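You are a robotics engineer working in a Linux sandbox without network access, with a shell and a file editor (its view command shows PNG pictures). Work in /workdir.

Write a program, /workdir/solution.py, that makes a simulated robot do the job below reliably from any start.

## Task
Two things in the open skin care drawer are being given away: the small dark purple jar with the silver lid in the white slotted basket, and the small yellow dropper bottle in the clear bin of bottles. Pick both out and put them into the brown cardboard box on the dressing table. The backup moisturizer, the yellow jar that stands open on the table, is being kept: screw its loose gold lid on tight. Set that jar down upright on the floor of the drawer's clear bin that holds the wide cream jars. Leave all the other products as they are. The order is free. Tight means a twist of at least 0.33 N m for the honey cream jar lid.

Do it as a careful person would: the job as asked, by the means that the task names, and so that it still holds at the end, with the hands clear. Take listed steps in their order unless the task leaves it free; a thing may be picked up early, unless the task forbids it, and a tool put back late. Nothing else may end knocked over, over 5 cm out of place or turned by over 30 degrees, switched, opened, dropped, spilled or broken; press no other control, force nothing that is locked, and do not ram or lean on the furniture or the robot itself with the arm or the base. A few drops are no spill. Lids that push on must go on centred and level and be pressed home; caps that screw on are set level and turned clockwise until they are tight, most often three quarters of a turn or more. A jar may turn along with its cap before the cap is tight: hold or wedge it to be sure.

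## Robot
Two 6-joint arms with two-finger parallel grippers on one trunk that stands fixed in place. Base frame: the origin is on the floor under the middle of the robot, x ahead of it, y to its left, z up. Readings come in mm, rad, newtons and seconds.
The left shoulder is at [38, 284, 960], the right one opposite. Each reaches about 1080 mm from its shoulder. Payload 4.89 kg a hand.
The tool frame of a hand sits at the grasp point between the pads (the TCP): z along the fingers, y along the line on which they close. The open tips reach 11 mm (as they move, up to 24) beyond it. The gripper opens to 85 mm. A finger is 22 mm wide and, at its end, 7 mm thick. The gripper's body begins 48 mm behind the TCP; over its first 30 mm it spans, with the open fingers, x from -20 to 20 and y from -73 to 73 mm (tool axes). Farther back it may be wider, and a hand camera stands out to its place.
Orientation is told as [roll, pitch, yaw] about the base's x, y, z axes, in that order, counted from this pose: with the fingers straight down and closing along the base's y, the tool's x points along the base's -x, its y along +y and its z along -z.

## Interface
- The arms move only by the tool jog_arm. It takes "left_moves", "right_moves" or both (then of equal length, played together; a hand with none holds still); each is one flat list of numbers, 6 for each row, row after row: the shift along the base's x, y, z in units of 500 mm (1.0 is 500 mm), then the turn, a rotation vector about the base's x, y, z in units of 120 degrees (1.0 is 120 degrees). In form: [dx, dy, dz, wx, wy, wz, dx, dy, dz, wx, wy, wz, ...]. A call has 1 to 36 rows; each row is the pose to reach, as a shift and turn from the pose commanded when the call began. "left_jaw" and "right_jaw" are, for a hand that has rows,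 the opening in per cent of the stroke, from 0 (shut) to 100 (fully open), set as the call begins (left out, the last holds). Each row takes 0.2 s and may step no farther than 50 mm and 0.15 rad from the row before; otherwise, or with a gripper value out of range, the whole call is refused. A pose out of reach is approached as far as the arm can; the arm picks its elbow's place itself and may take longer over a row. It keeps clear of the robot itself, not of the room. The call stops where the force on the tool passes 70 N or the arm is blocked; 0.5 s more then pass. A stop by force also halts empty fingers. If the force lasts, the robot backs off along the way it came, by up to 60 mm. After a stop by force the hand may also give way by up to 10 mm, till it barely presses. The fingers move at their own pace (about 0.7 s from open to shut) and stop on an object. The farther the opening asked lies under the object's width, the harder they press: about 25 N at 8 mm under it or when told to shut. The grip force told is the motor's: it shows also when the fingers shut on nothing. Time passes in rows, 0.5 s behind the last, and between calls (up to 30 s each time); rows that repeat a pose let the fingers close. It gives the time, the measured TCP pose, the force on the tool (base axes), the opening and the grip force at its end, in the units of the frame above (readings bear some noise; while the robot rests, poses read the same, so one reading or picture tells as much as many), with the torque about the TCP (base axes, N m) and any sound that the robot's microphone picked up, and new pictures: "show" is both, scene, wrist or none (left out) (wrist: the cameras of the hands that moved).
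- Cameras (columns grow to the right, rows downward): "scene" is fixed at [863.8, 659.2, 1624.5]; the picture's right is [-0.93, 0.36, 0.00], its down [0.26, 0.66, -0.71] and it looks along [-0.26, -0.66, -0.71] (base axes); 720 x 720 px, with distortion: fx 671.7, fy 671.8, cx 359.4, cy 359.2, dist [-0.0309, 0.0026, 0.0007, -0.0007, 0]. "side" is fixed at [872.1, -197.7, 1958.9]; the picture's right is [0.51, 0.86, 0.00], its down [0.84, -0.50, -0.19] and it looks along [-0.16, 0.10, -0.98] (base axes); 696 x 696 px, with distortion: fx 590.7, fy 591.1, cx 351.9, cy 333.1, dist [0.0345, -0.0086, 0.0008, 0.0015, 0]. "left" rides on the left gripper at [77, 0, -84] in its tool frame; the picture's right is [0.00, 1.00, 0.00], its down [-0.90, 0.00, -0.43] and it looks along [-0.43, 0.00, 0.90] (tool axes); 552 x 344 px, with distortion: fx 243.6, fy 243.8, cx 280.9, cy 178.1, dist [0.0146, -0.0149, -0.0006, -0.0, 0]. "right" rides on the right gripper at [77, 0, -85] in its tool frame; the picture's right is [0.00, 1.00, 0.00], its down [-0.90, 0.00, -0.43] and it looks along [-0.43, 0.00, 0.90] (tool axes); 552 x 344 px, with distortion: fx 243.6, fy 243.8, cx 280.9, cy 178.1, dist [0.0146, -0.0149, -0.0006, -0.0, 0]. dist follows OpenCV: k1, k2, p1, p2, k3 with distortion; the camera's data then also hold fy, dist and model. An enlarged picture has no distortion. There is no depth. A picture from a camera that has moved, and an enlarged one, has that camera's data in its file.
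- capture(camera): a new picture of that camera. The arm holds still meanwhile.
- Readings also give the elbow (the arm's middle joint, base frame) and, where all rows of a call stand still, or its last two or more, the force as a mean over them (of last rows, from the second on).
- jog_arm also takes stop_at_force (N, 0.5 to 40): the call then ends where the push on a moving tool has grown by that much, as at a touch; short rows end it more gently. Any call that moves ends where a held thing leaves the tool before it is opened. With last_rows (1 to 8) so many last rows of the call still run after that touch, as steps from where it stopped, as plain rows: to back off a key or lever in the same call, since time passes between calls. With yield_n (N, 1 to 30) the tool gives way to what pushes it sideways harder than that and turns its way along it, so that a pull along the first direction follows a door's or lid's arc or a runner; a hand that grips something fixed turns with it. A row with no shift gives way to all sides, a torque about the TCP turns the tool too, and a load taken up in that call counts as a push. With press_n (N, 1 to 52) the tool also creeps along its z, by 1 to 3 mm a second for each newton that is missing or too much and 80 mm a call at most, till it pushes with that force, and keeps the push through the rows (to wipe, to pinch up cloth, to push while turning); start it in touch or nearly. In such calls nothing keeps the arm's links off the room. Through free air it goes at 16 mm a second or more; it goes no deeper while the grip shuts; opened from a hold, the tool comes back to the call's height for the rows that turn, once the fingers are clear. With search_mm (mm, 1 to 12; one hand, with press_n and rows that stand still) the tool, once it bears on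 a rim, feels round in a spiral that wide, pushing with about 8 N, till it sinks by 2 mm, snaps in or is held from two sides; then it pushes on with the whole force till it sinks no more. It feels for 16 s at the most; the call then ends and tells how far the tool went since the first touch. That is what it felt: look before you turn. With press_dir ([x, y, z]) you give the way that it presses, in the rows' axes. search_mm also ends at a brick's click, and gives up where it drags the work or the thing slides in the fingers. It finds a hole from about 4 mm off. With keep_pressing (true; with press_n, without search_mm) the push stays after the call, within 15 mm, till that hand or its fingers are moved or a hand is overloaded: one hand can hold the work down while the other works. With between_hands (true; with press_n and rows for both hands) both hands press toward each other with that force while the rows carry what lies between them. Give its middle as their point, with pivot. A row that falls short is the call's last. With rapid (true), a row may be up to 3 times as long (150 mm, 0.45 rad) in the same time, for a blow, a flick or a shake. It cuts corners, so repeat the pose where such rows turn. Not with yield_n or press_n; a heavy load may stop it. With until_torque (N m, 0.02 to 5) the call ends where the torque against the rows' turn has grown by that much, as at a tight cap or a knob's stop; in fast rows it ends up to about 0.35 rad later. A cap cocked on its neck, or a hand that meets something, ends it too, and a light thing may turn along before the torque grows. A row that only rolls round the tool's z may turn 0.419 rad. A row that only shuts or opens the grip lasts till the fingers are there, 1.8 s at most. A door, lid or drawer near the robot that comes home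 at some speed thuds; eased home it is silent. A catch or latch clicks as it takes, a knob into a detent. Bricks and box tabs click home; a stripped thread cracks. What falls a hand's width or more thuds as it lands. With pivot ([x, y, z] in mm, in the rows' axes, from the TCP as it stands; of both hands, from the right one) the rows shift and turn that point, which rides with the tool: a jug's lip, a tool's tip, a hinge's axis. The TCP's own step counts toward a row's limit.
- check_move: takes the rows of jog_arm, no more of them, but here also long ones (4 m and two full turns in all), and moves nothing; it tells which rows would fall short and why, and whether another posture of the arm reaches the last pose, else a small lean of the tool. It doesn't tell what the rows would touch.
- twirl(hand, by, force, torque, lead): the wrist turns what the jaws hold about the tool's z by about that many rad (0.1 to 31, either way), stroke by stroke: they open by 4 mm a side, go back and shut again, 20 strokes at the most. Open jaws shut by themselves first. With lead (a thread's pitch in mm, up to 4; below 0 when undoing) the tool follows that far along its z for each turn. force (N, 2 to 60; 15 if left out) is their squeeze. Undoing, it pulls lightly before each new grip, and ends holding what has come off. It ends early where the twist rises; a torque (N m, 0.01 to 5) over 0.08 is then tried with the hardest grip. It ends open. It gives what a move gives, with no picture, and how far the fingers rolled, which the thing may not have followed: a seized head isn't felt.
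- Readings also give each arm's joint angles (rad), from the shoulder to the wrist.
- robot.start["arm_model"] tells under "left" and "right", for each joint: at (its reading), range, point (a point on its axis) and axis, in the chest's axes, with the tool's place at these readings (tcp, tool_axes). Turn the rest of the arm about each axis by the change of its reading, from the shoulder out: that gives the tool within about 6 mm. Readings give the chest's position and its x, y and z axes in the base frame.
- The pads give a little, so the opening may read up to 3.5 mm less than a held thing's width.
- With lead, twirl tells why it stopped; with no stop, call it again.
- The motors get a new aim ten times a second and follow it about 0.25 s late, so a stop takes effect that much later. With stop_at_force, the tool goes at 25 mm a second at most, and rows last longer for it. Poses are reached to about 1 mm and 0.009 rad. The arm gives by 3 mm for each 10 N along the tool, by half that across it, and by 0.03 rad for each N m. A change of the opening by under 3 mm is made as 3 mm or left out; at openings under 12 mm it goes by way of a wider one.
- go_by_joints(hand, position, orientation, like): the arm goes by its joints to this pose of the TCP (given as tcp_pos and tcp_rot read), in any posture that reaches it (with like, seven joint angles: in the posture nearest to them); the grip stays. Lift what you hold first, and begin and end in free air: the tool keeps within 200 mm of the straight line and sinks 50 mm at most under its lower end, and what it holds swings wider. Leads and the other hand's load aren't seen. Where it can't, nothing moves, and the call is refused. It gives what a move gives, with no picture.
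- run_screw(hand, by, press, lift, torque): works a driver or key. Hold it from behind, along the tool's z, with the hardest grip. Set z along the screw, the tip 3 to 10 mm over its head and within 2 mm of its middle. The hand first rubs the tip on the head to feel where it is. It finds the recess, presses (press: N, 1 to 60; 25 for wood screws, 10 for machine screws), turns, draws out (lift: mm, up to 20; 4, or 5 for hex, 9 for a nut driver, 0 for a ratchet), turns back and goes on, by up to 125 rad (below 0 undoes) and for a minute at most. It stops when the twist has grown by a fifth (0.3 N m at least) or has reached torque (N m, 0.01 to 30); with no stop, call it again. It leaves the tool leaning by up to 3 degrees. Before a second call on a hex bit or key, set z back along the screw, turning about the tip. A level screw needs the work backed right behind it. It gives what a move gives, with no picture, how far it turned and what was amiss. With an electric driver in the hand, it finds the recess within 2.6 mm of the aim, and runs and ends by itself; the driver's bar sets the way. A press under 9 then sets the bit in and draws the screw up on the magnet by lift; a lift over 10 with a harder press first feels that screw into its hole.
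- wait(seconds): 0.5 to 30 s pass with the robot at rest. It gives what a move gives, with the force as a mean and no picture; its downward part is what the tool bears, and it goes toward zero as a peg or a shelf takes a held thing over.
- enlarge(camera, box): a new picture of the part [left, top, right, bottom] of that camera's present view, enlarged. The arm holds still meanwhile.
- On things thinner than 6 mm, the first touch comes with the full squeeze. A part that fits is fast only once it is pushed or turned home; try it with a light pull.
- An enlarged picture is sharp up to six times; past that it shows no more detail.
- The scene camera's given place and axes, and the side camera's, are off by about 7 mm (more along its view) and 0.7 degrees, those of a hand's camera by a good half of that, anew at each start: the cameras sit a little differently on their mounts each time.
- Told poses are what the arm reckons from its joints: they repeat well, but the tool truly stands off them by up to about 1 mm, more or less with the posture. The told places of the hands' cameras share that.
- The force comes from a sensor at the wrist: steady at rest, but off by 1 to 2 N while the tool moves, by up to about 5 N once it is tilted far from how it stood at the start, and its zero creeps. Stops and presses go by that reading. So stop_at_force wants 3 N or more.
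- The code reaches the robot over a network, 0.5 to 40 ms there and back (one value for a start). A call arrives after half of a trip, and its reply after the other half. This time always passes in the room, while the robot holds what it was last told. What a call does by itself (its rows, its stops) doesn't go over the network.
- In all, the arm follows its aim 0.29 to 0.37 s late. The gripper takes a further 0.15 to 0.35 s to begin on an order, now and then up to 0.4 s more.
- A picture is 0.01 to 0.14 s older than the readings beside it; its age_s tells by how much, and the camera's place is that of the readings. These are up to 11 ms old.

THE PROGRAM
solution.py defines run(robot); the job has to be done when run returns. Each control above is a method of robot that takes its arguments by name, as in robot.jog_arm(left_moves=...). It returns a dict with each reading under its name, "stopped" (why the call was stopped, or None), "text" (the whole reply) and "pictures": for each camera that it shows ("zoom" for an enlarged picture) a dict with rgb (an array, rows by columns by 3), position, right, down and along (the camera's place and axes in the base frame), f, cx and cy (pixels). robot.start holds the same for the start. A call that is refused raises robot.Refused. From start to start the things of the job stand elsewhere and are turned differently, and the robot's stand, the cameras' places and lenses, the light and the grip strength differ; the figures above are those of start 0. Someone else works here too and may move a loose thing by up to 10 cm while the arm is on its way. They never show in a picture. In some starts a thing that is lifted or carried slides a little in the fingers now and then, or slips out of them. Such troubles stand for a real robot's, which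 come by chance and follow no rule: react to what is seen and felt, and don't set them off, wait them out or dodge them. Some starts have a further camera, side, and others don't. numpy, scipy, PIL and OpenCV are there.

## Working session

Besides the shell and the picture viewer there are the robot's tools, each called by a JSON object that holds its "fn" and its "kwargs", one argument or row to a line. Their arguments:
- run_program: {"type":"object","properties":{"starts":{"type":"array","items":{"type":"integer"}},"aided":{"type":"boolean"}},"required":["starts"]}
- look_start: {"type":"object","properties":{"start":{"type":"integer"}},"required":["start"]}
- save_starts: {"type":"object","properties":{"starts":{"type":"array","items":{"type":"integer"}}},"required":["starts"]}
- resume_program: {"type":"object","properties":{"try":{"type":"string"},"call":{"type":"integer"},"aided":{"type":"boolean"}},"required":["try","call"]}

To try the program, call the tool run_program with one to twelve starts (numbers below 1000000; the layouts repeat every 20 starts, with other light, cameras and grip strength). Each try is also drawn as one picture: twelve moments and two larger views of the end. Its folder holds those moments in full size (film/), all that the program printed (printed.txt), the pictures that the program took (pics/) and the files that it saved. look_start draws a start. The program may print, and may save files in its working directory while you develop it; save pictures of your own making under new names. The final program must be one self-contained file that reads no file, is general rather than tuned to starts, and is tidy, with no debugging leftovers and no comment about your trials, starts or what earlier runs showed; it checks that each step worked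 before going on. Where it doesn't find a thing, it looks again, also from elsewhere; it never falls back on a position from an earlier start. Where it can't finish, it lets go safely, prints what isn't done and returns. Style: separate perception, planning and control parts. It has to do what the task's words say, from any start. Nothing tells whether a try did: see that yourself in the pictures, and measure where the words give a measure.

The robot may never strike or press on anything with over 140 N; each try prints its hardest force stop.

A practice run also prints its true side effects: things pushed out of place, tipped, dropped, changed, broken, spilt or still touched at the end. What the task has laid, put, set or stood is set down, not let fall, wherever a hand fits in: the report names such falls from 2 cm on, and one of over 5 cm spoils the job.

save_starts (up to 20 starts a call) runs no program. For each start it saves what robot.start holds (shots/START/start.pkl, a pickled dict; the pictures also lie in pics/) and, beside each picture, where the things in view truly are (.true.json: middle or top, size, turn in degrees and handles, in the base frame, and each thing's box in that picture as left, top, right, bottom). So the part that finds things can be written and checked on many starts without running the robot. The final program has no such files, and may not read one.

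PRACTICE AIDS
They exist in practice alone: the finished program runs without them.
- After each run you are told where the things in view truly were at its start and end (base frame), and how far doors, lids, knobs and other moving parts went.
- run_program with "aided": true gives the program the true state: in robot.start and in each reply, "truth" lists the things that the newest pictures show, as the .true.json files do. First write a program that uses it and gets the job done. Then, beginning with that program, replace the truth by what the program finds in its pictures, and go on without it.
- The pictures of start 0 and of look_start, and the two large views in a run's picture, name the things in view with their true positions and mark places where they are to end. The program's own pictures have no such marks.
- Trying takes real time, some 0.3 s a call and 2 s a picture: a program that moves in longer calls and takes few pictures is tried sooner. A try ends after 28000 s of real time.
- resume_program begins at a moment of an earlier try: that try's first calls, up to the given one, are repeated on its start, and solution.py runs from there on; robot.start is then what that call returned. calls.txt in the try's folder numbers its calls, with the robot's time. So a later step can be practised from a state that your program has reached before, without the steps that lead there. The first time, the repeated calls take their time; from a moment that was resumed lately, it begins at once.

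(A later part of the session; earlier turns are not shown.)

{"fn": "run_program", "kwargs": {
  "starts": [133,134,135,136,137,138,139,140,141,142,143,144],
  "aided": true
}}

```text
start 133: the program ran to its end; ended at 446 s after 159 calls; force stops 0; side effects: none; picture: runs/032_start133/film.png
truly, at the start (base frame, mm): retinol cream jar middle [757.0, 179.0, 779.0], turned 0.0 degrees; give-away box middle [848.0, -548.0, 805.0], turned -50.0 degrees; glow oil bottle middle [817.0, 338.0, 757.0], turned -90.0 degrees; honey cream jar middle [783.0, 18.0, 780.0], turned 159.0 degrees; cream bin top [618.0, 335.0, 734.0], turned -90.0 degrees; day lotion bottle cap middle [781.0, 342.0, 813.0], turned -90.0 degrees; vitamin serum bottle cap middle [721.0, 283.0, 802.0], turned -90.0 degrees; rose lotion bottle cap middle [669.0, 246.0, 807.0], turned -90.0 degrees; cream spatula middle [650.0, 356.0, 780.0], turned -62.0 degrees; barrier cream jar lid middle [646.0, 415.0, 776.0], turned -90.0 degrees; plumping cream jar lid middle [650.0, 356.0, 771.0], turned -90.0 degrees; renewing serum bottle dropper middle [722.0, 247.0, 786.0], turned -90.0 degrees; peptide serum bottle dropper middle [768.0, 295.0, 783.0], turned -90.0 degrees; face mist bottle cap middle [795.0, 426.0, 801.0], turned -50.0 degrees; essence bottle cap middle [765.0, 251.0, 809.0], turned -90.0 degrees; neck cream jar lid middle [577.0, 260.0, 790.0], turned -90.0 degrees
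truly, at the end (base frame, mm): retinol cream jar middle [834.0, -532.0, 785.0], turned 2.0 degrees; give-away box middle [848.0, -548.0, 805.0], turned -50.0 degrees; glow oil bottle middle [887.0, -589.0, 787.0], turned -153.0 degrees; honey cream jar middle [586.0, 372.0, 753.0], turned -32.0 degrees; cream bin top [618.0, 335.0, 734.0], turned -90.0 degrees; honey cream jar lid middle [586.0, 372.0, 771.0], turned -128.0 degrees; neck cream jar lid middle [577.0, 260.0, 790.0], turned -90.0 degrees; barrier cream jar lid middle [646.0, 415.0, 776.0], turned -90.0 degrees; cream spatula middle [650.0, 356.0, 780.0], turned -62.0 degrees; plumping cream jar lid middle [650.0, 356.0, 771.0], turned -90.0 degrees; barrier cream jar middle [646.0, 415.0, 757.0], turned -90.0 degrees; rose lotion bottle cap middle [669.0, 246.0, 807.0], turned -90.0 degrees; neck cream jar middle [577.0, 260.0, 764.0], turned -90.0 degrees; plumping cream jar middle [650.0, 356.0, 755.0], turned -90.0 degrees; cream bin middle [618.0, 335.0, 757.0], turned -90.0 degrees; vitamin serum bottle cap middle [721.0, 283.0, 802.0], turned -90.0 degrees
truly, parts that move: skin care drawer slides from 0 (shut) to 445 (open) mm: 444.9 at the start, 444.9 to 444.9 on the way, 444.9 at the end
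The job is done.

start 134: the program ran to its end; ended at 463 s after 169 calls; force stops 0; side effects: none; picture: runs/032_start134/film.png
truly, at the start (base frame, mm): retinol cream jar middle [707.0, 179.0, 779.0], turned 0.0 degrees; give-away box middle [774.0, -466.0, 805.0], turned 115.0 degrees; glow oil bottle middle [767.0, 338.0, 757.0], turned -90.0 degrees; honey cream jar middle [888.0, -19.0, 780.0], turned -150.0 degrees; cream bin top [568.0, 335.0, 734.0], turned -90.0 degrees; rose lotion bottle cap middle [619.0, 246.0, 807.0], turned -90.0 degrees; neck cream jar lid middle [527.0, 260.0, 790.0], turned -90.0 degrees; renewing serum bottle dropper middle [672.0, 247.0, 786.0], turned -90.0 degrees; vitamin serum bottle cap middle [671.0, 283.0, 802.0], turned -90.0 degrees; essence bottle cap middle [715.0, 251.0, 809.0], turned -90.0 degrees; lip scrub jar lid middle [642.0, 197.0, 775.0], turned 111.0 degrees; neck cream jar middle [527.0, 260.0, 764.0], turned -90.0 degrees; rose lotion bottle middle [619.0, 246.0, 768.0], turned -90.0 degrees; cream spatula middle [600.0, 356.0, 780.0], turned -62.0 degrees; retinol cream jar lid middle [707.0, 179.0, 794.0], turned 0.0 degrees; peptide serum bottle dropper middle [718.0, 295.0, 783.0], turned -90.0 degrees
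truly, at the end (base frame, mm): retinol cream jar middle [765.0, -443.0, 785.0], turned 7.0 degrees; give-away box middle [774.0, -466.0, 805.0], turned 115.0 degrees; glow oil bottle middle [795.0, -511.0, 787.0], turned -171.0 degrees; honey cream jar middle [536.0, 373.0, 753.0], turned 12.0 degrees; cream bin top [568.0, 335.0, 734.0], turned -90.0 degrees; honey cream jar lid middle [536.0, 373.0, 771.0], turned -132.0 degrees; barrier cream jar lid middle [596.0, 415.0, 776.0], turned -90.0 degrees; cream spatula middle [600.0, 356.0, 780.0], turned -62.0 degrees; neck cream jar lid middle [527.0, 260.0, 790.0], turned -90.0 degrees; plumping cream jar lid middle [600.0, 356.0, 771.0], turned -90.0 degrees; barrier cream jar middle [596.0, 415.0, 757.0], turned -90.0 degrees; rose lotion bottle cap middle [619.0, 246.0, 807.0], turned -90.0 degrees; plumping cream jar middle [600.0, 356.0, 755.0], turned -90.0 degrees; vitamin serum bottle cap middle [671.0, 283.0, 802.0], turned -90.0 degrees; cream bin middle [568.0, 335.0, 757.0], turned -90.0 degrees; neck cream jar middle [527.0, 260.0, 764.0], turned -90.0 degrees
truly, parts that move: skin care drawer slides from 0 (shut) to 445 (open) mm: 445 at the start, 445 to 445 on the way, 445 at the end
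@ 33 pic 15 Trouble: the open jar is no longer where it was.
The job is done.

start 135: the program ran to its end; ended at 438 s after 159 calls; force stops 0; side effects: none; picture: runs/032_start135/film.png
truly, at the start (base frame, mm): retinol cream jar middle [707.0, 179.0, 779.0], turned 0.0 degrees; give-away box middle [809.0, -500.0, 805.0], turned 84.0 degrees; glow oil bottle middle [767.0, 338.0, 757.0], turned -90.0 degrees; honey cream jar middle [771.0, 49.0, 780.0], turned 133.0 degrees; cream bin top [568.0, 335.0, 734.0], turned -90.0 degrees; rose lotion bottle cap middle [619.0, 246.0, 807.0], turned -90.0 degrees; vitamin serum bottle cap middle [671.0, 283.0, 802.0], turned -90.0 degrees; renewing serum bottle dropper middle [672.0, 248.0, 786.0], turned -90.0 degrees; essence bottle cap middle [715.0, 251.0, 809.0], turned -90.0 degrees; neck cream jar lid middle [527.0, 260.0, 790.0], turned -90.0 degrees; day lotion bottle cap middle [731.0, 342.0, 813.0], turned -90.0 degrees; peptide serum bottle dropper middle [718.0, 295.0, 783.0], turned -90.0 degrees; cream spatula middle [600.0, 356.0, 780.0], turned -62.0 degrees; plumping cream jar lid middle [600.0, 356.0, 771.0], turned -90.0 degrees; retinol cream jar lid middle [707.0, 179.0, 794.0], turned 0.0 degrees; lip scrub jar lid middle [642.0, 197.0, 775.0], turned 111.0 degrees
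truly, at the end (base frame, mm): retinol cream jar middle [805.0, -494.0, 785.0], turned 5.0 degrees; give-away box middle [809.0, -500.0, 805.0], turned 84.0 degrees; glow oil bottle middle [810.0, -563.0, 787.0], turned 161.0 degrees; honey cream jar middle [535.0, 372.0, 753.0], turned -61.0 degrees; cream bin top [568.0, 335.0, 734.0], turned -90.0 degrees; honey cream jar lid middle [535.0, 372.0, 771.0], turned -127.0 degrees; barrier cream jar lid middle [596.0, 415.0, 776.0], turned -90.0 degrees; cream spatula middle [600.0, 357.0, 780.0], turned -62.0 degrees; neck cream jar lid middle [527.0, 260.0, 790.0], turned -90.0 degrees; plumping cream jar lid middle [600.0, 357.0, 771.0], turned -90.0 degrees; barrier cream jar middle [596.0, 415.0, 757.0], turned -90.0 degrees; rose lotion bottle cap middle [619.0, 246.0, 807.0], turned -90.0 degrees; plumping cream jar middle [600.0, 357.0, 755.0], turned -90.0 degrees; vitamin serum bottle cap middle [671.0, 283.0, 802.0], turned -90.0 degrees; cream bin middle [568.0, 335.0, 757.0], turned -90.0 degrees; neck cream jar middle [527.0, 260.0, 764.0], turned -90.0 degrees
truly, parts that move: skin care drawer slides from 0 (shut) to 445 (open) mm: 444.9 at the start, 444.9 to 444.9 on the way, 444.9 at the end
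The job is done.

start 136: the program ran to its end; ended at 421 s after 148 calls; force stops 0; side effects: none; picture: runs/032_start136/film.png
truly, at the start (base frame, mm): retinol cream jar middle [657.0, 179.0, 779.0], turned 0.0 degrees; give-away box middle [737.0, -495.0, 805.0], turned 102.0 degrees; glow oil bottle middle [717.0, 338.0, 757.0], turned -90.0 degrees; honey cream jar middle [753.0, 27.0, 780.0], turned 68.0 degrees; cream bin top [518.0, 335.0, 734.0], turned -90.0 degrees; rose lotion bottle cap middle [569.0, 246.0, 807.0], turned -90.0 degrees; vitamin serum bottle cap middle [621.0, 283.0, 802.0], turned -90.0 degrees; renewing serum bottle dropper middle [622.0, 247.0, 786.0], turned -90.0 degrees; essence bottle cap middle [665.0, 251.0, 809.0], turned -90.0 degrees; day lotion bottle cap middle [681.0, 342.0, 813.0], turned -90.0 degrees; peptide serum bottle dropper middle [668.0, 295.0, 783.0], turned -90.0 degrees; neck cream jar lid middle [477.0, 260.0, 790.0], turned -90.0 degrees; cream spatula middle [550.0, 356.0, 780.0], turned -62.0 degrees; retinol cream jar lid middle [657.0, 179.0, 794.0], turned 0.0 degrees; plumping cream jar lid middle [550.0, 356.0, 771.0], turned -90.0 degrees; lip scrub jar lid middle [592.0, 197.0, 775.0], turned 111.0 degrees
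truly, at the end (base frame, mm): retinol cream jar middle [735.0, -470.0, 785.0], turned -43.0 degrees; give-away box middle [737.0, -495.0, 805.0], turned 102.0 degrees; glow oil bottle middle [744.0, -550.0, 787.0], turned -175.0 degrees; honey cream jar middle [486.0, 371.0, 753.0], turned -133.0 degrees; cream bin top [518.0, 335.0, 734.0], turned -90.0 degrees; barrier cream jar lid middle [546.0, 415.0, 776.0], turned -90.0 degrees; honey cream jar lid middle [486.0, 371.0, 771.0], turned -138.0 degrees; cream spatula middle [550.0, 356.0, 780.0], turned -62.0 degrees; plumping cream jar lid middle [550.0, 356.0, 771.0], turned -90.0 degrees; neck cream jar lid middle [477.0, 260.0, 790.0], turned -90.0 degrees; rose lotion bottle cap middle [569.0, 246.0, 807.0], turned -90.0 degrees; barrier cream jar middle [546.0, 415.0, 757.0], turned -90.0 degrees; day lotion bottle cap middle [681.0, 342.0, 813.0], turned -90.0 degrees; vitamin serum bottle cap middle [621.0, 283.0, 802.0], turned -90.0 degrees; plumping cream jar middle [550.0, 356.0, 755.0], turned -90.0 degrees; face mist bottle cap middle [695.0, 426.0, 801.0], turned -50.0 degrees
truly, parts that move: skin care drawer slides from 0 (shut) to 445 (open) mm: 445 at the start, 445 to 445 on the way, 445 at the end
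The job is done.

start 137: the program ran to its end; ended at 420 s after 149 calls; force stops 0; side effects: none; picture: runs/032_start137/film.png
truly, at the start (base frame, mm): retinol cream jar middle [657.0, 179.0, 779.0], turned 0.0 degrees; give-away box middle [755.0, -293.0, 805.0], turned -2.0 degrees; glow oil bottle middle [717.0, 338.0, 757.0], turned -90.0 degrees; honey cream jar middle [823.0, 39.0, 780.0], turned 105.0 degrees; cream bin top [518.0, 335.0, 734.0], turned -90.0 degrees; rose lotion bottle cap middle [569.0, 246.0, 807.0], turned -90.0 degrees; neck cream jar lid middle [477.0, 260.0, 790.0], turned -90.0 degrees; renewing serum bottle dropper middle [622.0, 248.0, 786.0], turned -90.0 degrees; vitamin serum bottle cap middle [621.0, 283.0, 802.0], turned -90.0 degrees; essence bottle cap middle [665.0, 251.0, 809.0], turned -90.0 degrees; neck cream jar middle [477.0, 260.0, 764.0], turned -90.0 degrees; cream spatula middle [550.0, 356.0, 780.0], turned -62.0 degrees; rose lotion bottle middle [569.0, 246.0, 768.0], turned -90.0 degrees; lip scrub jar lid middle [592.0, 197.0, 775.0], turned 111.0 degrees; plumping cream jar lid middle [550.0, 356.0, 771.0], turned -90.0 degrees; day lotion bottle cap middle [681.0, 342.0, 813.0], turned -90.0 degrees
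truly, at the end (base frame, mm): retinol cream jar middle [732.0, -290.0, 785.0], turned -2.0 degrees; give-away box middle [755.0, -293.0, 805.0], turned -2.0 degrees; glow oil bottle middle [809.0, -295.0, 787.0], turned -105.0 degrees; honey cream jar middle [485.0, 372.0, 753.0], turned -74.0 degrees; cream bin top [518.0, 335.0, 734.0], turned -90.0 degrees; barrier cream jar lid middle [546.0, 415.0, 776.0], turned -90.0 degrees; honey cream jar lid middle [485.0, 372.0, 771.0], turned -12.0 degrees; cream spatula middle [550.0, 356.0, 780.0], turned -62.0 degrees; plumping cream jar lid middle [550.0, 356.0, 771.0], turned -90.0 degrees; neck cream jar lid middle [477.0, 260.0, 790.0], turned -90.0 degrees; rose lotion bottle cap middle [569.0, 246.0, 807.0], turned -90.0 degrees; day lotion bottle cap middle [681.0, 342.0, 813.0], turned -90.0 degrees; barrier cream jar middle [546.0, 415.0, 757.0], turned -90.0 degrees; vitamin serum bottle cap middle [621.0, 283.0, 802.0], turned -90.0 degrees; plumping cream jar middle [550.0, 356.0, 755.0], turned -90.0 degrees; face mist bottle cap middle [695.0, 426.0, 801.0], turned -50.0 degrees
truly, parts that move: skin care drawer slides from 0 (shut) to 445 (open) mm: 444.9 at the start, 444.9 to 444.9 on the way, 444.9 at the end
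The job is done.

start 138: the program ran to its end; ended at 405 s after 147 calls; force stops 0; side effects: none; picture: runs/032_start138/film.png
truly, at the start (base frame, mm): retinol cream jar middle [707.0, 129.0, 779.0], turned 0.0 degrees; give-away box middle [778.0, -446.0, 805.0], turned -40.0 degrees; glow oil bottle middle [767.0, 288.0, 757.0], turned -90.0 degrees; honey cream jar middle [712.0, 8.0, 780.0], turned -87.0 degrees; cream bin top [568.0, 285.0, 734.0], turned -90.0 degrees; rose lotion bottle cap middle [619.0, 196.0, 807.0], turned -90.0 degrees; neck cream jar lid middle [527.0, 210.0, 790.0], turned -90.0 degrees; cream spatula middle [600.0, 306.0, 780.0], turned -62.0 degrees; vitamin serum bottle cap middle [671.0, 233.0, 802.0], turned -90.0 degrees; plumping cream jar lid middle [600.0, 306.0, 771.0], turned -90.0 degrees; barrier cream jar lid middle [596.0, 365.0, 776.0], turned -90.0 degrees; renewing serum bottle dropper middle [672.0, 197.0, 786.0], turned -90.0 degrees; day lotion bottle cap middle [731.0, 292.0, 813.0], turned -90.0 degrees; plumping cream jar middle [600.0, 306.0, 755.0], turned -90.0 degrees; neck cream jar middle [527.0, 210.0, 764.0], turned -90.0 degrees; essence bottle cap middle [715.0, 201.0, 809.0], turned -90.0 degrees
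truly, at the end (base frame, mm): retinol cream jar middle [761.0, -429.0, 785.0], turned 0.0 degrees; give-away box middle [778.0, -446.0, 805.0], turned -40.0 degrees; glow oil bottle middle [819.0, -481.0, 787.0], turned -148.0 degrees; honey cream jar middle [536.0, 324.0, 753.0], turned 72.0 degrees; cream bin top [568.0, 285.0, 734.0], turned -90.0 degrees; barrier cream jar lid middle [596.0, 365.0, 776.0], turned -90.0 degrees; honey cream jar lid middle [536.0, 324.0, 771.0], turned -124.0 degrees; cream spatula middle [600.0, 306.0, 780.0], turned -62.0 degrees; plumping cream jar lid middle [600.0, 306.0, 771.0], turned -90.0 degrees; barrier cream jar middle [596.0, 365.0, 757.0], turned -90.0 degrees; neck cream jar lid middle [527.0, 210.0, 790.0], turned -90.0 degrees; plumping cream jar middle [600.0, 306.0, 755.0], turned -90.0 degrees; cream bin middle [568.0, 285.0, 757.0], turned -90.0 degrees; rose lotion bottle cap middle [619.0, 196.0, 807.0], turned -90.0 degrees; day lotion bottle cap middle [731.0, 292.0, 813.0], turned -90.0 degrees; vitamin serum bottle cap middle [671.0, 233.0, 802.0], turned -90.0 degrees
truly, parts that move: skin care drawer slides from 0 (shut) to 445 (open) mm: 444.9 at the start, 444.9 to 444.9 on the way, 444.9 at the end
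The job is done.

start 139: the program ran to its end; ended at 434 s after 159 calls; force stops 0; side effects: none; picture: runs/032_start139/film.png
truly, at the start (base frame, mm): retinol cream jar middle [707.0, 179.0, 779.0], turned 0.0 degrees; give-away box middle [789.0, -418.0, 805.0], turned -106.0 degrees; glow oil bottle middle [767.0, 338.0, 757.0], turned -90.0 degrees; honey cream jar middle [738.0, -52.0, 780.0], turned -14.0 degrees; cream bin top [568.0, 335.0, 734.0], turned -90.0 degrees; honey cream jar lid middle [830.0, -130.0, 766.0], turned -90.0 degrees; neck cream jar lid middle [527.0, 260.0, 790.0], turned -90.0 degrees; rose lotion bottle cap middle [619.0, 246.0, 807.0], turned -90.0 degrees; expired clay mask jar lid middle [990.0, -310.0, 798.0], turned -90.0 degrees; neck cream jar middle [527.0, 260.0, 764.0], turned -90.0 degrees; vitamin serum bottle cap middle [671.0, 283.0, 802.0], turned -90.0 degrees; lip balm stick cap middle [990.0, -390.0, 816.0], turned -90.0 degrees; renewing serum bottle dropper middle [672.0, 247.0, 786.0], turned -90.0 degrees; cream spatula middle [600.0, 356.0, 780.0], turned -62.0 degrees; plumping cream jar lid middle [600.0, 356.0, 771.0], turned -90.0 degrees; expired clay mask jar middle [990.0, -310.0, 781.0], turned -90.0 degrees
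truly, at the end (base frame, mm): retinol cream jar middle [782.0, -421.0, 785.0], turned 0.0 degrees; give-away box middle [789.0, -418.0, 805.0], turned -106.0 degrees; glow oil bottle middle [806.0, -353.0, 787.0], turned -29.0 degrees; honey cream jar middle [537.0, 371.0, 753.0], turned 160.0 degrees; cream bin top [568.0, 335.0, 734.0], turned -90.0 degrees; honey cream jar lid middle [537.0, 371.0, 771.0], turned -123.0 degrees; barrier cream jar lid middle [596.0, 415.0, 776.0], turned -90.0 degrees; cream spatula middle [600.0, 356.0, 780.0], turned -62.0 degrees; neck cream jar lid middle [527.0, 260.0, 790.0], turned -90.0 degrees; plumping cream jar lid middle [600.0, 356.0, 771.0], turned -90.0 degrees; barrier cream jar middle [596.0, 415.0, 757.0], turned -90.0 degrees; rose lotion bottle cap middle [619.0, 246.0, 807.0], turned -90.0 degrees; plumping cream jar middle [600.0, 356.0, 755.0], turned -90.0 degrees; vitamin serum bottle cap middle [671.0, 283.0, 802.0], turned -90.0 degrees; cream bin middle [568.0, 335.0, 757.0], turned -90.0 degrees; neck cream jar middle [527.0, 260.0, 764.0], turned -90.0 degrees
truly, parts that move: skin care drawer slides from 0 (shut) to 445 (open) mm: 444.9 at the start, 444.9 to 444.9 on the way, 444.9 at the end
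The job is done.

start 140: the program ran to its end; ended at 537 s after 195 calls; force stops 0; side effects: none; picture: runs/032_start140/film.png
truly, at the start (base frame, mm): retinol cream jar middle [757.0, 129.0, 779.0], turned 0.0 degrees; give-away box middle [865.0, -458.0, 805.0], turned 96.0 degrees; glow oil bottle middle [817.0, 288.0, 757.0], turned -90.0 degrees; honey cream jar middle [925.0, -64.0, 780.0], turned -29.0 degrees; cream bin top [618.0, 285.0, 734.0], turned -90.0 degrees; neck cream jar lid middle [577.0, 210.0, 790.0], turned -90.0 degrees; rose lotion bottle cap middle [669.0, 196.0, 807.0], turned -90.0 degrees; cream spatula middle [650.0, 306.0, 780.0], turned -62.0 degrees; plumping cream jar lid middle [650.0, 306.0, 771.0], turned -90.0 degrees; vitamin serum bottle cap middle [721.0, 233.0, 802.0], turned -90.0 degrees; neck cream jar middle [577.0, 210.0, 764.0], turned -90.0 degrees; barrier cream jar lid middle [646.0, 365.0, 776.0], turned -90.0 degrees; renewing serum bottle dropper middle [722.0, 197.0, 786.0], turned -90.0 degrees; cream bin middle [618.0, 285.0, 757.0], turned -90.0 degrees; plumping cream jar middle [650.0, 306.0, 755.0], turned -90.0 degrees; rose lotion bottle middle [669.0, 196.0, 768.0], turned -90.0 degrees
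truly, at the end (base frame, mm): retinol cream jar middle [862.0, -460.0, 785.0], turned -6.0 degrees; give-away box middle [865.0, -458.0, 805.0], turned 96.0 degrees; glow oil bottle middle [848.0, -391.0, 787.0], turned -9.0 degrees; honey cream jar middle [586.0, 323.0, 753.0], turned 141.0 degrees; cream bin top [618.0, 285.0, 734.0], turned -90.0 degrees; honey cream jar lid middle [586.0, 323.0, 771.0], turned -132.0 degrees; barrier cream jar lid middle [646.0, 365.0, 776.0], turned -90.0 degrees; cream spatula middle [650.0, 306.0, 780.0], turned -62.0 degrees; plumping cream jar lid middle [650.0, 306.0, 771.0], turned -90.0 degrees; neck cream jar lid middle [577.0, 210.0, 790.0], turned -90.0 degrees; barrier cream jar middle [646.0, 365.0, 757.0], turned -90.0 degrees; plumping cream jar middle [650.0, 306.0, 755.0], turned -90.0 degrees; cream bin middle [618.0, 285.0, 757.0], turned -90.0 degrees; neck cream jar middle [577.0, 210.0, 764.0], turned -90.0 degrees; rose lotion bottle cap middle [669.0, 196.0, 807.0], turned -90.0 degrees; vitamin serum bottle cap middle [721.0, 233.0, 802.0], turned -90.0 degrees
truly, parts that move: skin care drawer slides from 0 (shut) to 445 (open) mm: 444.9 at the start, 444.9 to 444.9 on the way, 444.9 at the end
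@ 141 pic 38 Trouble: the yellow dropper bottle slipped out of the fingers.
@ 159 pic 44 Trouble: the yellow dropper bottle slipped out of the fingers.
The job is done.

start 141: the program ran to its end; ended at 445 s after 159 calls; force stops 0; side effects: none; picture: runs/032_start141/film.png
truly, at the start (base frame, mm): retinol cream jar middle [707.0, 229.0, 779.0], turned 0.0 degrees; give-away box middle [802.0, -458.0, 805.0], turned 120.0 degrees; glow oil bottle middle [767.0, 388.0, 757.0], turned -90.0 degrees; honey cream jar middle [811.0, 96.0, 780.0], turned -59.0 degrees; cream bin top [568.0, 385.0, 734.0], turned -90.0 degrees; neck cream jar lid middle [527.0, 310.0, 790.0], turned -90.0 degrees; rose lotion bottle cap middle [619.0, 296.0, 807.0], turned -90.0 degrees; renewing serum bottle dropper middle [672.0, 298.0, 786.0], turned -90.0 degrees; neck cream jar middle [527.0, 310.0, 764.0], turned -90.0 degrees; vitamin serum bottle cap middle [671.0, 333.0, 802.0], turned -90.0 degrees; lip scrub jar lid middle [642.0, 247.0, 775.0], turned 111.0 degrees; lip care stick middle [537.0, 241.0, 750.0], turned -96.0 degrees; long lip serum pen middle [559.0, 216.0, 753.0], turned -93.0 degrees; lip shine stick middle [546.0, 257.0, 750.0], turned 92.0 degrees; essence bottle cap middle [715.0, 301.0, 809.0], turned -90.0 degrees; rose lotion bottle middle [619.0, 296.0, 768.0], turned -90.0 degrees
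truly, at the end (base frame, mm): retinol cream jar middle [793.0, -440.0, 785.0], turned 5.0 degrees; give-away box middle [802.0, -458.0, 805.0], turned 120.0 degrees; glow oil bottle middle [831.0, -505.0, 787.0], turned 162.0 degrees; honey cream jar middle [531.0, 423.0, 753.0], turned 110.0 degrees; cream bin top [568.0, 385.0, 734.0], turned -90.0 degrees; neck cream jar lid middle [527.0, 310.0, 790.0], turned -90.0 degrees; honey cream jar lid middle [531.0, 423.0, 771.0], turned -125.0 degrees; cream spatula middle [600.0, 407.0, 780.0], turned -62.0 degrees; rose lotion bottle cap middle [619.0, 296.0, 807.0], turned -90.0 degrees; barrier cream jar lid middle [596.0, 465.0, 776.0], turned -90.0 degrees; plumping cream jar lid middle [600.0, 407.0, 771.0], turned -90.0 degrees; vitamin serum bottle cap middle [671.0, 333.0, 802.0], turned -90.0 degrees; neck cream jar middle [527.0, 310.0, 764.0], turned -90.0 degrees; barrier cream jar middle [596.0, 465.0, 757.0], turned -90.0 degrees; plumping cream jar middle [600.0, 407.0, 755.0], turned -90.0 degrees; cream bin middle [568.0, 385.0, 757.0], turned -90.0 degrees
truly, parts that move: skin care drawer slides from 0 (shut) to 445 (open) mm: 445 at the start, 445 to 445 on the way, 445 at the end
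The job is done.

start 142: the program ran to its end; ended at 655 s after 254 calls; force stops 0; side effects: none; picture: runs/032_start142/film.png
truly, at the start (base frame, mm): retinol cream jar middle [657.0, 129.0, 779.0], turned 0.0 degrees; give-away box middle [712.0, -501.0, 805.0], turned 108.0 degrees; glow oil bottle middle [717.0, 288.0, 757.0], turned -90.0 degrees; honey cream jar middle [669.0, -162.0, 780.0], turned 115.0 degrees; cream bin top [518.0, 285.0, 734.0], turned -90.0 degrees; rose lotion bottle cap middle [569.0, 196.0, 807.0], turned -90.0 degrees; neck cream jar lid middle [477.0, 210.0, 790.0], turned -90.0 degrees; vitamin serum bottle cap middle [621.0, 233.0, 802.0], turned -90.0 degrees; renewing serum bottle dropper middle [622.0, 197.0, 786.0], turned -90.0 degrees; essence bottle cap middle [665.0, 201.0, 809.0], turned -90.0 degrees; day lotion bottle cap middle [681.0, 292.0, 813.0], turned -90.0 degrees; cream spatula middle [550.0, 306.0, 780.0], turned -62.0 degrees; plumping cream jar lid middle [550.0, 306.0, 771.0], turned -90.0 degrees; peptide serum bottle dropper middle [668.0, 245.0, 783.0], turned -90.0 degrees; neck cream jar middle [477.0, 210.0, 764.0], turned -90.0 degrees; barrier cream jar lid middle [546.0, 365.0, 776.0], turned -90.0 degrees
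truly, at the end (base frame, mm): retinol cream jar middle [706.0, -473.0, 785.0], turned -33.0 degrees; give-away box middle [712.0, -501.0, 805.0], turned 108.0 degrees; glow oil bottle middle [800.0, -133.0, 777.0], turned -174.0 degrees; honey cream jar middle [485.0, 320.0, 753.0], turned -31.0 degrees; cream bin top [518.0, 285.0, 734.0], turned -90.0 degrees; barrier cream jar lid middle [546.0, 365.0, 776.0], turned -90.0 degrees; honey cream jar lid middle [485.0, 320.0, 771.0], turned -82.0 degrees; cream spatula middle [550.0, 306.0, 780.0], turned -62.0 degrees; plumping cream jar lid middle [550.0, 306.0, 771.0], turned -90.0 degrees; barrier cream jar middle [546.0, 365.0, 757.0], turned -90.0 degrees; face mist bottle cap middle [695.0, 376.0, 801.0], turned -50.0 degrees; day lotion bottle cap middle [681.0, 292.0, 813.0], turned -90.0 degrees; plumping cream jar middle [550.0, 306.0, 755.0], turned -90.0 degrees; neck cream jar lid middle [477.0, 210.0, 790.0], turned -90.0 degrees; vitamin serum bottle cap middle [621.0, 233.0, 802.0], turned -90.0 degrees; retinol cream jar lid middle [706.0, -473.0, 799.0], turned -33.0 degrees
truly, parts that move: skin care drawer slides from 0 (shut) to 445 (open) mm: 444.9 at the start, 444.9 to 444.9 on the way, 444.9 at the end
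@ 59 pic 20 Trouble: the lid has not caught its thread.
@ 159 pic 43 Trouble: the yellow dropper bottle slipped out of the fingers.
@ 189 pic 52 Trouble: the yellow dropper bottle slipped out of the fingers.
@ 208 pic 60 Trouble: the fingers closed to 12 mm, not 21.
@ 223 pic 66 Trouble: the fingers closed to 12 mm, not 21.
@ 238 pic 72 Trouble: the fingers closed to 12 mm, not 21.
@ 253 pic 78 Trouble: the fingers closed to 12 mm, not 21.
@ 253 pic 78 Trouble: the yellow dropper bottle did not get to its place.
Not done: putting the dropper bottle into the box.

start 143: the program ran to its end; ended at 425 s after 149 calls; force stops 0; side effects: none; picture: runs/032_start143/film.png
truly, at the start (base frame, mm): retinol cream jar middle [657.0, 129.0, 779.0], turned 0.0 degrees; give-away box middle [739.0, -546.0, 805.0], turned -18.0 degrees; glow oil bottle middle [717.0, 288.0, 757.0], turned -90.0 degrees; honey cream jar middle [871.0, -181.0, 780.0], turned -176.0 degrees; cream bin top [518.0, 285.0, 734.0], turned -90.0 degrees; rose lotion bottle cap middle [569.0, 196.0, 807.0], turned -90.0 degrees; renewing serum bottle dropper middle [622.0, 197.0, 786.0], turned -90.0 degrees; vitamin serum bottle cap middle [621.0, 233.0, 802.0], turned -90.0 degrees; neck cream jar lid middle [477.0, 210.0, 790.0], turned -90.0 degrees; essence bottle cap middle [665.0, 201.0, 809.0], turned -90.0 degrees; retinol cream jar lid middle [657.0, 129.0, 794.0], turned 0.0 degrees; lip scrub jar lid middle [592.0, 147.0, 775.0], turned 111.0 degrees; day lotion bottle cap middle [681.0, 292.0, 813.0], turned -90.0 degrees; peptide serum bottle dropper middle [668.0, 245.0, 783.0], turned -90.0 degrees; rose lotion bottle middle [569.0, 196.0, 768.0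], turned -90.0 degrees; neck cream jar middle [477.0, 210.0, 764.0], turned -90.0 degrees
truly, at the end (base frame, mm): retinol cream jar middle [724.0, -539.0, 785.0], turned 31.0 degrees; give-away box middle [739.0, -546.0, 805.0], turned -18.0 degrees; glow oil bottle middle [796.0, -563.0, 787.0], turned -123.0 degrees; honey cream jar middle [487.0, 322.0, 753.0], turned 12.0 degrees; cream bin top [518.0, 285.0, 734.0], turned -90.0 degrees; barrier cream jar lid middle [546.0, 365.0, 776.0], turned -90.0 degrees; honey cream jar lid middle [487.0, 322.0, 771.0], turned -111.0 degrees; cream spatula middle [550.0, 306.0, 780.0], turned -62.0 degrees; plumping cream jar lid middle [550.0, 306.0, 771.0], turned -90.0 degrees; barrier cream jar middle [546.0, 365.0, 757.0], turned -90.0 degrees; face mist bottle cap middle [695.0, 376.0, 801.0], turned -50.0 degrees; day lotion bottle cap middle [681.0, 292.0, 813.0], turned -90.0 degrees; plumping cream jar middle [550.0, 306.0, 755.0], turned -90.0 degrees; vitamin serum bottle cap middle [621.0, 233.0, 802.0], turned -90.0 degrees; neck cream jar lid middle [477.0, 210.0, 790.0], turned -90.0 degrees; rose lotion bottle cap middle [569.0, 196.0, 807.0], turned -90.0 degrees
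truly, parts that move: skin care drawer slides from 0 (shut) to 445 (open) mm: 444.9 at the start, 444.9 to 444.9 on the way, 444.9 at the end
The job is done.

start 144: the program ran to its end; ended at 756 s after 281 calls; force stops 0; side effects: none; picture: runs/032_start144/film.png
truly, at the start (base frame, mm): retinol cream jar middle [707.0, 229.0, 779.0], turned 0.0 degrees; give-away box middle [787.0, -427.0, 805.0], turned -119.0 degrees; glow oil bottle middle [767.0, 388.0, 757.0], turned -90.0 degrees; honey cream jar middle [854.0, 68.0, 780.0], turned 100.0 degrees; cream bin top [568.0, 385.0, 734.0], turned -90.0 degrees; rose lotion bottle cap middle [619.0, 296.0, 807.0], turned -90.0 degrees; vitamin serum bottle cap middle [671.0, 333.0, 802.0], turned -90.0 degrees; renewing serum bottle dropper middle [672.0, 298.0, 786.0], turned -90.0 degrees; essence bottle cap middle [715.0, 301.0, 809.0], turned -90.0 degrees; day lotion bottle cap middle [731.0, 392.0, 813.0], turned -90.0 degrees; peptide serum bottle dropper middle [718.0, 345.0, 783.0], turned -90.0 degrees; neck cream jar lid middle [527.0, 310.0, 790.0], turned -90.0 degrees; cream spatula middle [600.0, 406.0, 780.0], turned -62.0 degrees; retinol cream jar lid middle [707.0, 229.0, 794.0], turned 0.0 degrees; lip scrub jar lid middle [642.0, 247.0, 775.0], turned 111.0 degrees; black serum bottle dropper middle [768.0, 299.0, 781.0], turned -89.0 degrees
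truly, at the end (base frame, mm): retinol cream jar middle [777.0, -439.0, 785.0], turned -38.0 degrees; give-away box middle [787.0, -427.0, 805.0], turned -119.0 degrees; glow oil bottle middle [813.0, -368.0, 787.0], turned -45.0 degrees; honey cream jar middle [729.0, 83.0, 780.0], turned 105.0 degrees; cream bin top [568.0, 385.0, 734.0], turned -90.0 degrees; neck cream jar lid middle [527.0, 310.0, 790.0], turned -90.0 degrees; cream spatula middle [600.0, 406.0, 780.0], turned -62.0 degrees; rose lotion bottle cap middle [619.0, 296.0, 807.0], turned -90.0 degrees; barrier cream jar lid middle [596.0, 465.0, 776.0], turned -90.0 degrees; plumping cream jar lid middle [600.0, 406.0, 771.0], turned -90.0 degrees; vitamin serum bottle cap middle [671.0, 333.0, 802.0], turned -90.0 degrees; neck cream jar middle [527.0, 310.0, 764.0], turned -90.0 degrees; barrier cream jar middle [596.0, 465.0, 757.0], turned -90.0 degrees; plumping cream jar middle [600.0, 406.0, 755.0], turned -90.0 degrees; cream bin middle [568.0, 385.0, 757.0], turned -90.0 degrees; renewing serum bottle dropper middle [672.0, 298.0, 786.0], turned -90.0 degrees
@ 54 pic 20 Trouble: the gold lid slipped out of the fingers.
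@ 94 pic 32 Trouble: the lid has not caught its thread.
@ 121 pic 39 Trouble: the lid has not caught its thread.
@ 148 pic 46 Trouble: the lid has not caught its thread.
@ 171 pic 51 Trouble: the lid has not caught its thread.
@ 198 pic 58 Trouble: the lid has not caught its thread.
@ 255 pic 72 Trouble: the yellow dropper bottle slipped out of the fingers.
Not done: closing the yellow jar and storing it in the cream bin.
```

```bash
cd /workdir && sed -E 's/ miss [0-9.]+//; s/ T \[[^]]*\]//' runs/032_start144/log.txt | awk '/^49 /{f=1} f' | grep -v "best_outline" | cut -c1-175 | head -75
```

```text
49 120.8 right 17 {} [831.  -79.9 803.5] [0.26 0.   0.  ] w 85.1 g 0.0 F [ 0.  -0.3 -0.3]
50   PIC 19 pick/pick/thread_lid/persist
    still_there 0.0s gold lid True score 0.44
51 122.4 right 1 {'stop_at_force': 6.0} [830.6 -79.  780.7] [0.26 0.   0.  ] w 85.1 g 0.1 F [-0.2 -0.2  0.7]
52 124.4 right 1 {'right_jaw': 62.35} [830.7 -78.9 781. ] [0.26 0.   0.  ] w 62.1 g 30.9 F [ 0.5 -1.1  2.6]
54 130.7 right 1 {'right_jaw': 100.0} [737.6  34.  873.8] [ 2.5  -0.01 -0.  ] w 85.1 g 0.0 F [-0.3 -0.3  0. ]
54 130.7 right 27 {} [737.6  34.  873.8] [ 2.5  -0.01 -0.  ] w 85.1 g 0.0 F [-0.3 -0.3  0. ]
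TROUBLE the gold lid slipped out of the fingers 
55 132.9 right 8 {} [719.3  74.8 936. ] [ 1.99 -0.    0.  ] w 85.1 g 0.2 F [ 0.3 -0.6  0.4]
56   PIC 20 locate/thread_lid/persist
57 139.4 right 29 {} [755.7  -7.  935.8] [-1.14  0.    0.  ] w 85.1 g 0.1 F [-0.3 -0.4  0. ]
58   PIC 21 locate/thread_lid/persist
    find_standing 0.6s gold lid pics [20, 21] [753.6 -59. ] foot 760.0 across None err [1.6 0. ] dz 0 tilt 180
59 142.0 right 7 {} [ 767.  -101.4  935.5] [-1.27 -0.    0.  ] w 85.1 g 0.1 F [-0.1 -0.2  0.1]
60   PIC 22 locate/thread_lid/persist
61 148.4 right 29 {} [740.4 -16.5 936.3] [ 1.88 -0.    0.  ] w 85.1 g 0.1 F [ 0.  -0.4 -0.2]
62   PIC 23 locate/thread_lid/persist
    find_standing 0.5s gold lid pics [22, 23] [752.1 -58.5] foot 760.0 across None err [0.1 0.5] dz 0 tilt 180
    table_place 0.0s [726.59  80.88]
63 151.2 right 8 {} [708.1  88.  935.6] [2.01 0.   0.  ] w 85.1 g 0.1 F [ 0.  -0.4 -0.1]
64   PIC 24 locate/deliver/thread_lid
65 157.7 right 29 {} [747.2   7.2 936.3] [-1.13 -0.    0.  ] w 85.1 g 0.0 F [-0.1  0.2 -0.1]
66   PIC 25 locate/deliver/thread_lid
    find_standing 0.4s open jar pics [24, 25] [727.5  47. ] foot 760.0 across None err [0.5 1. ] dz 0 tilt 0
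    plan_grasp 0.0s [727.5   47.   792.33] yaw 1.49 lean 0.0 opening 85.0
    plan_setting 0.1s [726.59  80.88 792.33] yaw 1.53
67 163.9 right 25 {} [727.   46.7 831.3] [ 1.5 -0.  -0. ] w 85.1 g 0.0 F [ 0.1 -1.  -0.3]
68   PIC 26 pick/pick/carry/deliver
    still_there 0.0s open jar True score 0.64
69 166.1 right 2 {'stop_at_force': 6.0} [727.3  46.7 792.4] [ 1.5 -0.   0. ] w 85.1 g 0.1 F [-0.4 -0.9  0.3]
70 168.2 right 1 {'right_jaw': 62.35} [727.2  46.7 792.5] [ 1.5 -0.   0. ] w 61.6 g 30.0 F [-1.  -0.9  0.2]
71 170.0 right 6 {} [727.2  81.2 812.1] [ 1.53 -0.    0.  ] w 61.6 g 30.3 F [ 0.2 -1.  -2. ]
72 171.8 right 2 {'stop_at_force': 5.0} [727.2  81.1 792.6] [ 1.53 -0.    0.  ] w 61.6 g 30.5 F [-0.3 -0.1 -1.3] stopped in row 2 (right hand): the force on the tool changed b
73 173.1 right 1 {'right_jaw': 82.35} [727.3  81.1 792.7] [ 1.53 -0.    0.  ] w 70.8 g 0.1 F [ 0.  -0.1  0.5]
74 175.8 right 10 {} [705.6 120.6 936.3] [ 2.05  0.   -0.01] w 70.8 g 0.0 F [ 0.5 -0.9 -0.5]
75   PIC 27 locate/deliver/thread_lid
76 182.2 right 29 {} [749.   41.6 935.5] [-1.09 -0.    0.  ] w 70.8 g 0.2 F [-0.1 -0.7  0.1]
77   PIC 28 locate/deliver/thread_lid
    find_standing 0.5s open jar pics [27, 28] [727.8  81.6] foot 760.0 across None err [0.8 1.6] dz 0 tilt 0
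78 185.1 right 9 {} [ 765.2 -101.2  936. ] [-1.27 -0.    0.  ] w 70.8 g 0.0 F [ 0.3 -0.4  0.3]
79   PIC 29 locate/lid_grasp/thread_lid
80 191.6 right 29 {} [738.2 -15.7 936.5] [1.88 0.   0.  ] w 70.8 g 0.0 F [ 0.6 -0.9 -0.2]
81   PIC 30 locate/lid_grasp/thread_lid
    find_standing 0.5s gold lid pics [29, 30] [752.1 -58. ] foot 760.0 across None err [0.1 1. ] dz 0 tilt 180
    plan_grasp 0.0s [752.1  -58.   780.33] yaw 1.06 lean 0.0 opening 85.0
82   WEIGH 0.3
83 194.9 right 1 {'right_jaw': 100.0} [738.2 -15.7 936.5] [1.89 0.   0.  ] w 84.9 g 0.1 F [ 0.2 -1.1  0. ]
84 197.8 right 11 {} [752.3 -58.2 803. ] [ 1.06  0.   -0.01] w 84.9 g 0.1 F [ 0.1 -0.2 -0.1]
85   PIC 31 pick/pick/thread_lid/persist
    still_there 0.0s gold lid True score 0.42
86 199.3 right 1 {'stop_at_force': 6.0} [751.8 -57.4 780.2] [ 1.06 -0.01  0.  ] w 84.9 g 0.1 F [-0.2 -0.9  0.4]
87 201.4 right 1 {'right_jaw': 62.35} [751.8 -57.5 780.4] [ 1.06 -0.01 -0.  ] w 61.6 g 29.4 F [ 0.1 -1.   0.6]
88 206.3 right 21 {} [728.3  81.2 874.5] [2.78 0.   0.01] w 61.6 g 30.3 F [ 0.1 -0.6  0.1]
89 209.5 right 3 {'stop_at_force': 5.0} [727.9  82.3 819.8] [ 2.79 -0.    0.  ] w 61.6 g 30.0 F [ 0.1 -0.7  1.2] stopped in row 3 (right hand): the force on the tool changed b
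90 226.7 right 3 {'press_n': 8, 'search_mm': 5} [724.9  77.1 819.6] [ 2.79 -0.01 -0.  ] w 61.6 g 29.8 F [ 2.3 -1.7  9.2] the right tool went since the first touch: [-2.8, -4.7
91 228.6 right 6 {'press_n': 7} [724.4  77.  819.6] [ 1.98 -0.   -0.  ] w 61.6 g 30.4 F [ 1.5 -2.9  7. ]
92 229.8 right 3 {} [723.   77.4 828.7] [ 1.98 -0.   -0.  ] w 61.6 g 30.1 F [-0.1 -0.9 -0.5]
93 231.1 right 3 {} [725.5  76.9 831.7] [ 1.98 -0.   -0.  ] w 61.6 g 30.3 F [ 0.3  0.  -0.4]
94   WEIGH 0.4
TROUBLE the lid has not caught its thread 
95 236.0 right 14 {} [751.4 -57.9 834.6] [1.06 0.   0.  ] w 61.6 g 29.8 F [-0.2 -0.1 -0.1]
96 239.2 right 3 {'stop_at_force': 5.0} [752.4 -57.9 780.4] [1.06 0.   0.  ] w 61.6 g 29.9 F [ 0.  -0.4  1.2] stopped in row 3 (right hand): the force on the tool changed by a
97 240.4 right 1 {'right_jaw': 100.0} [752.4 -57.9 780.4] [1.06 0.   0.  ] w 85.1 g 0.1 F [-0.5 -0.4  0.5]
98 243.2 right 11 {} [738.7 -15.6 936.2] [ 1.88 -0.01  0.  ] w 85.1 g 0.0 F [ 0.4 -0.4 -0.2]
99   PIC 32 locate/thread_lid/persist
100 249.7 right 29 {} [ 766.  -100.5  935.5] [-1.26 -0.   -0.  ] w 85.1 g 0.0 F [-0.5  0.4  0.1]
101   PIC 33 locate/thread_lid/persist
    find_standing 0.5s gold lid pics [32, 33] [752.9 -58.9] foot 760.0 across None err [0.9 0.1] dz 0 tilt 180
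    table_place 0.0s [726.59  75.88]
102 252.7 right 9 {} [748.2  41.8 936. ] [-1.08  0.    0.  ] w 85.1 g 0.1 F [ 0.4 -1.1  0. ]
103   PIC 34 locate/deliver/thread_lid
104 259.2 right 29 {} [707.6 121.5 935.8] [2.05 0.   0.  ] w 85.1 g 0.1 F [-0.2 -0.9  0.5]
105   PIC 35 locate/deliver/thread_lid
    find_standing 0.5s open jar pics [34, 35] [728.3  82.1] foot 760.0 across None err [0.3 2.1] dz 0 tilt 0
106 262.1 right 9 {} [739.8 -15.8 936.4] [ 1.88 -0.    0.  ] w 85.1 g 0.1 F [-0.3 -0.6 -0.4]
```

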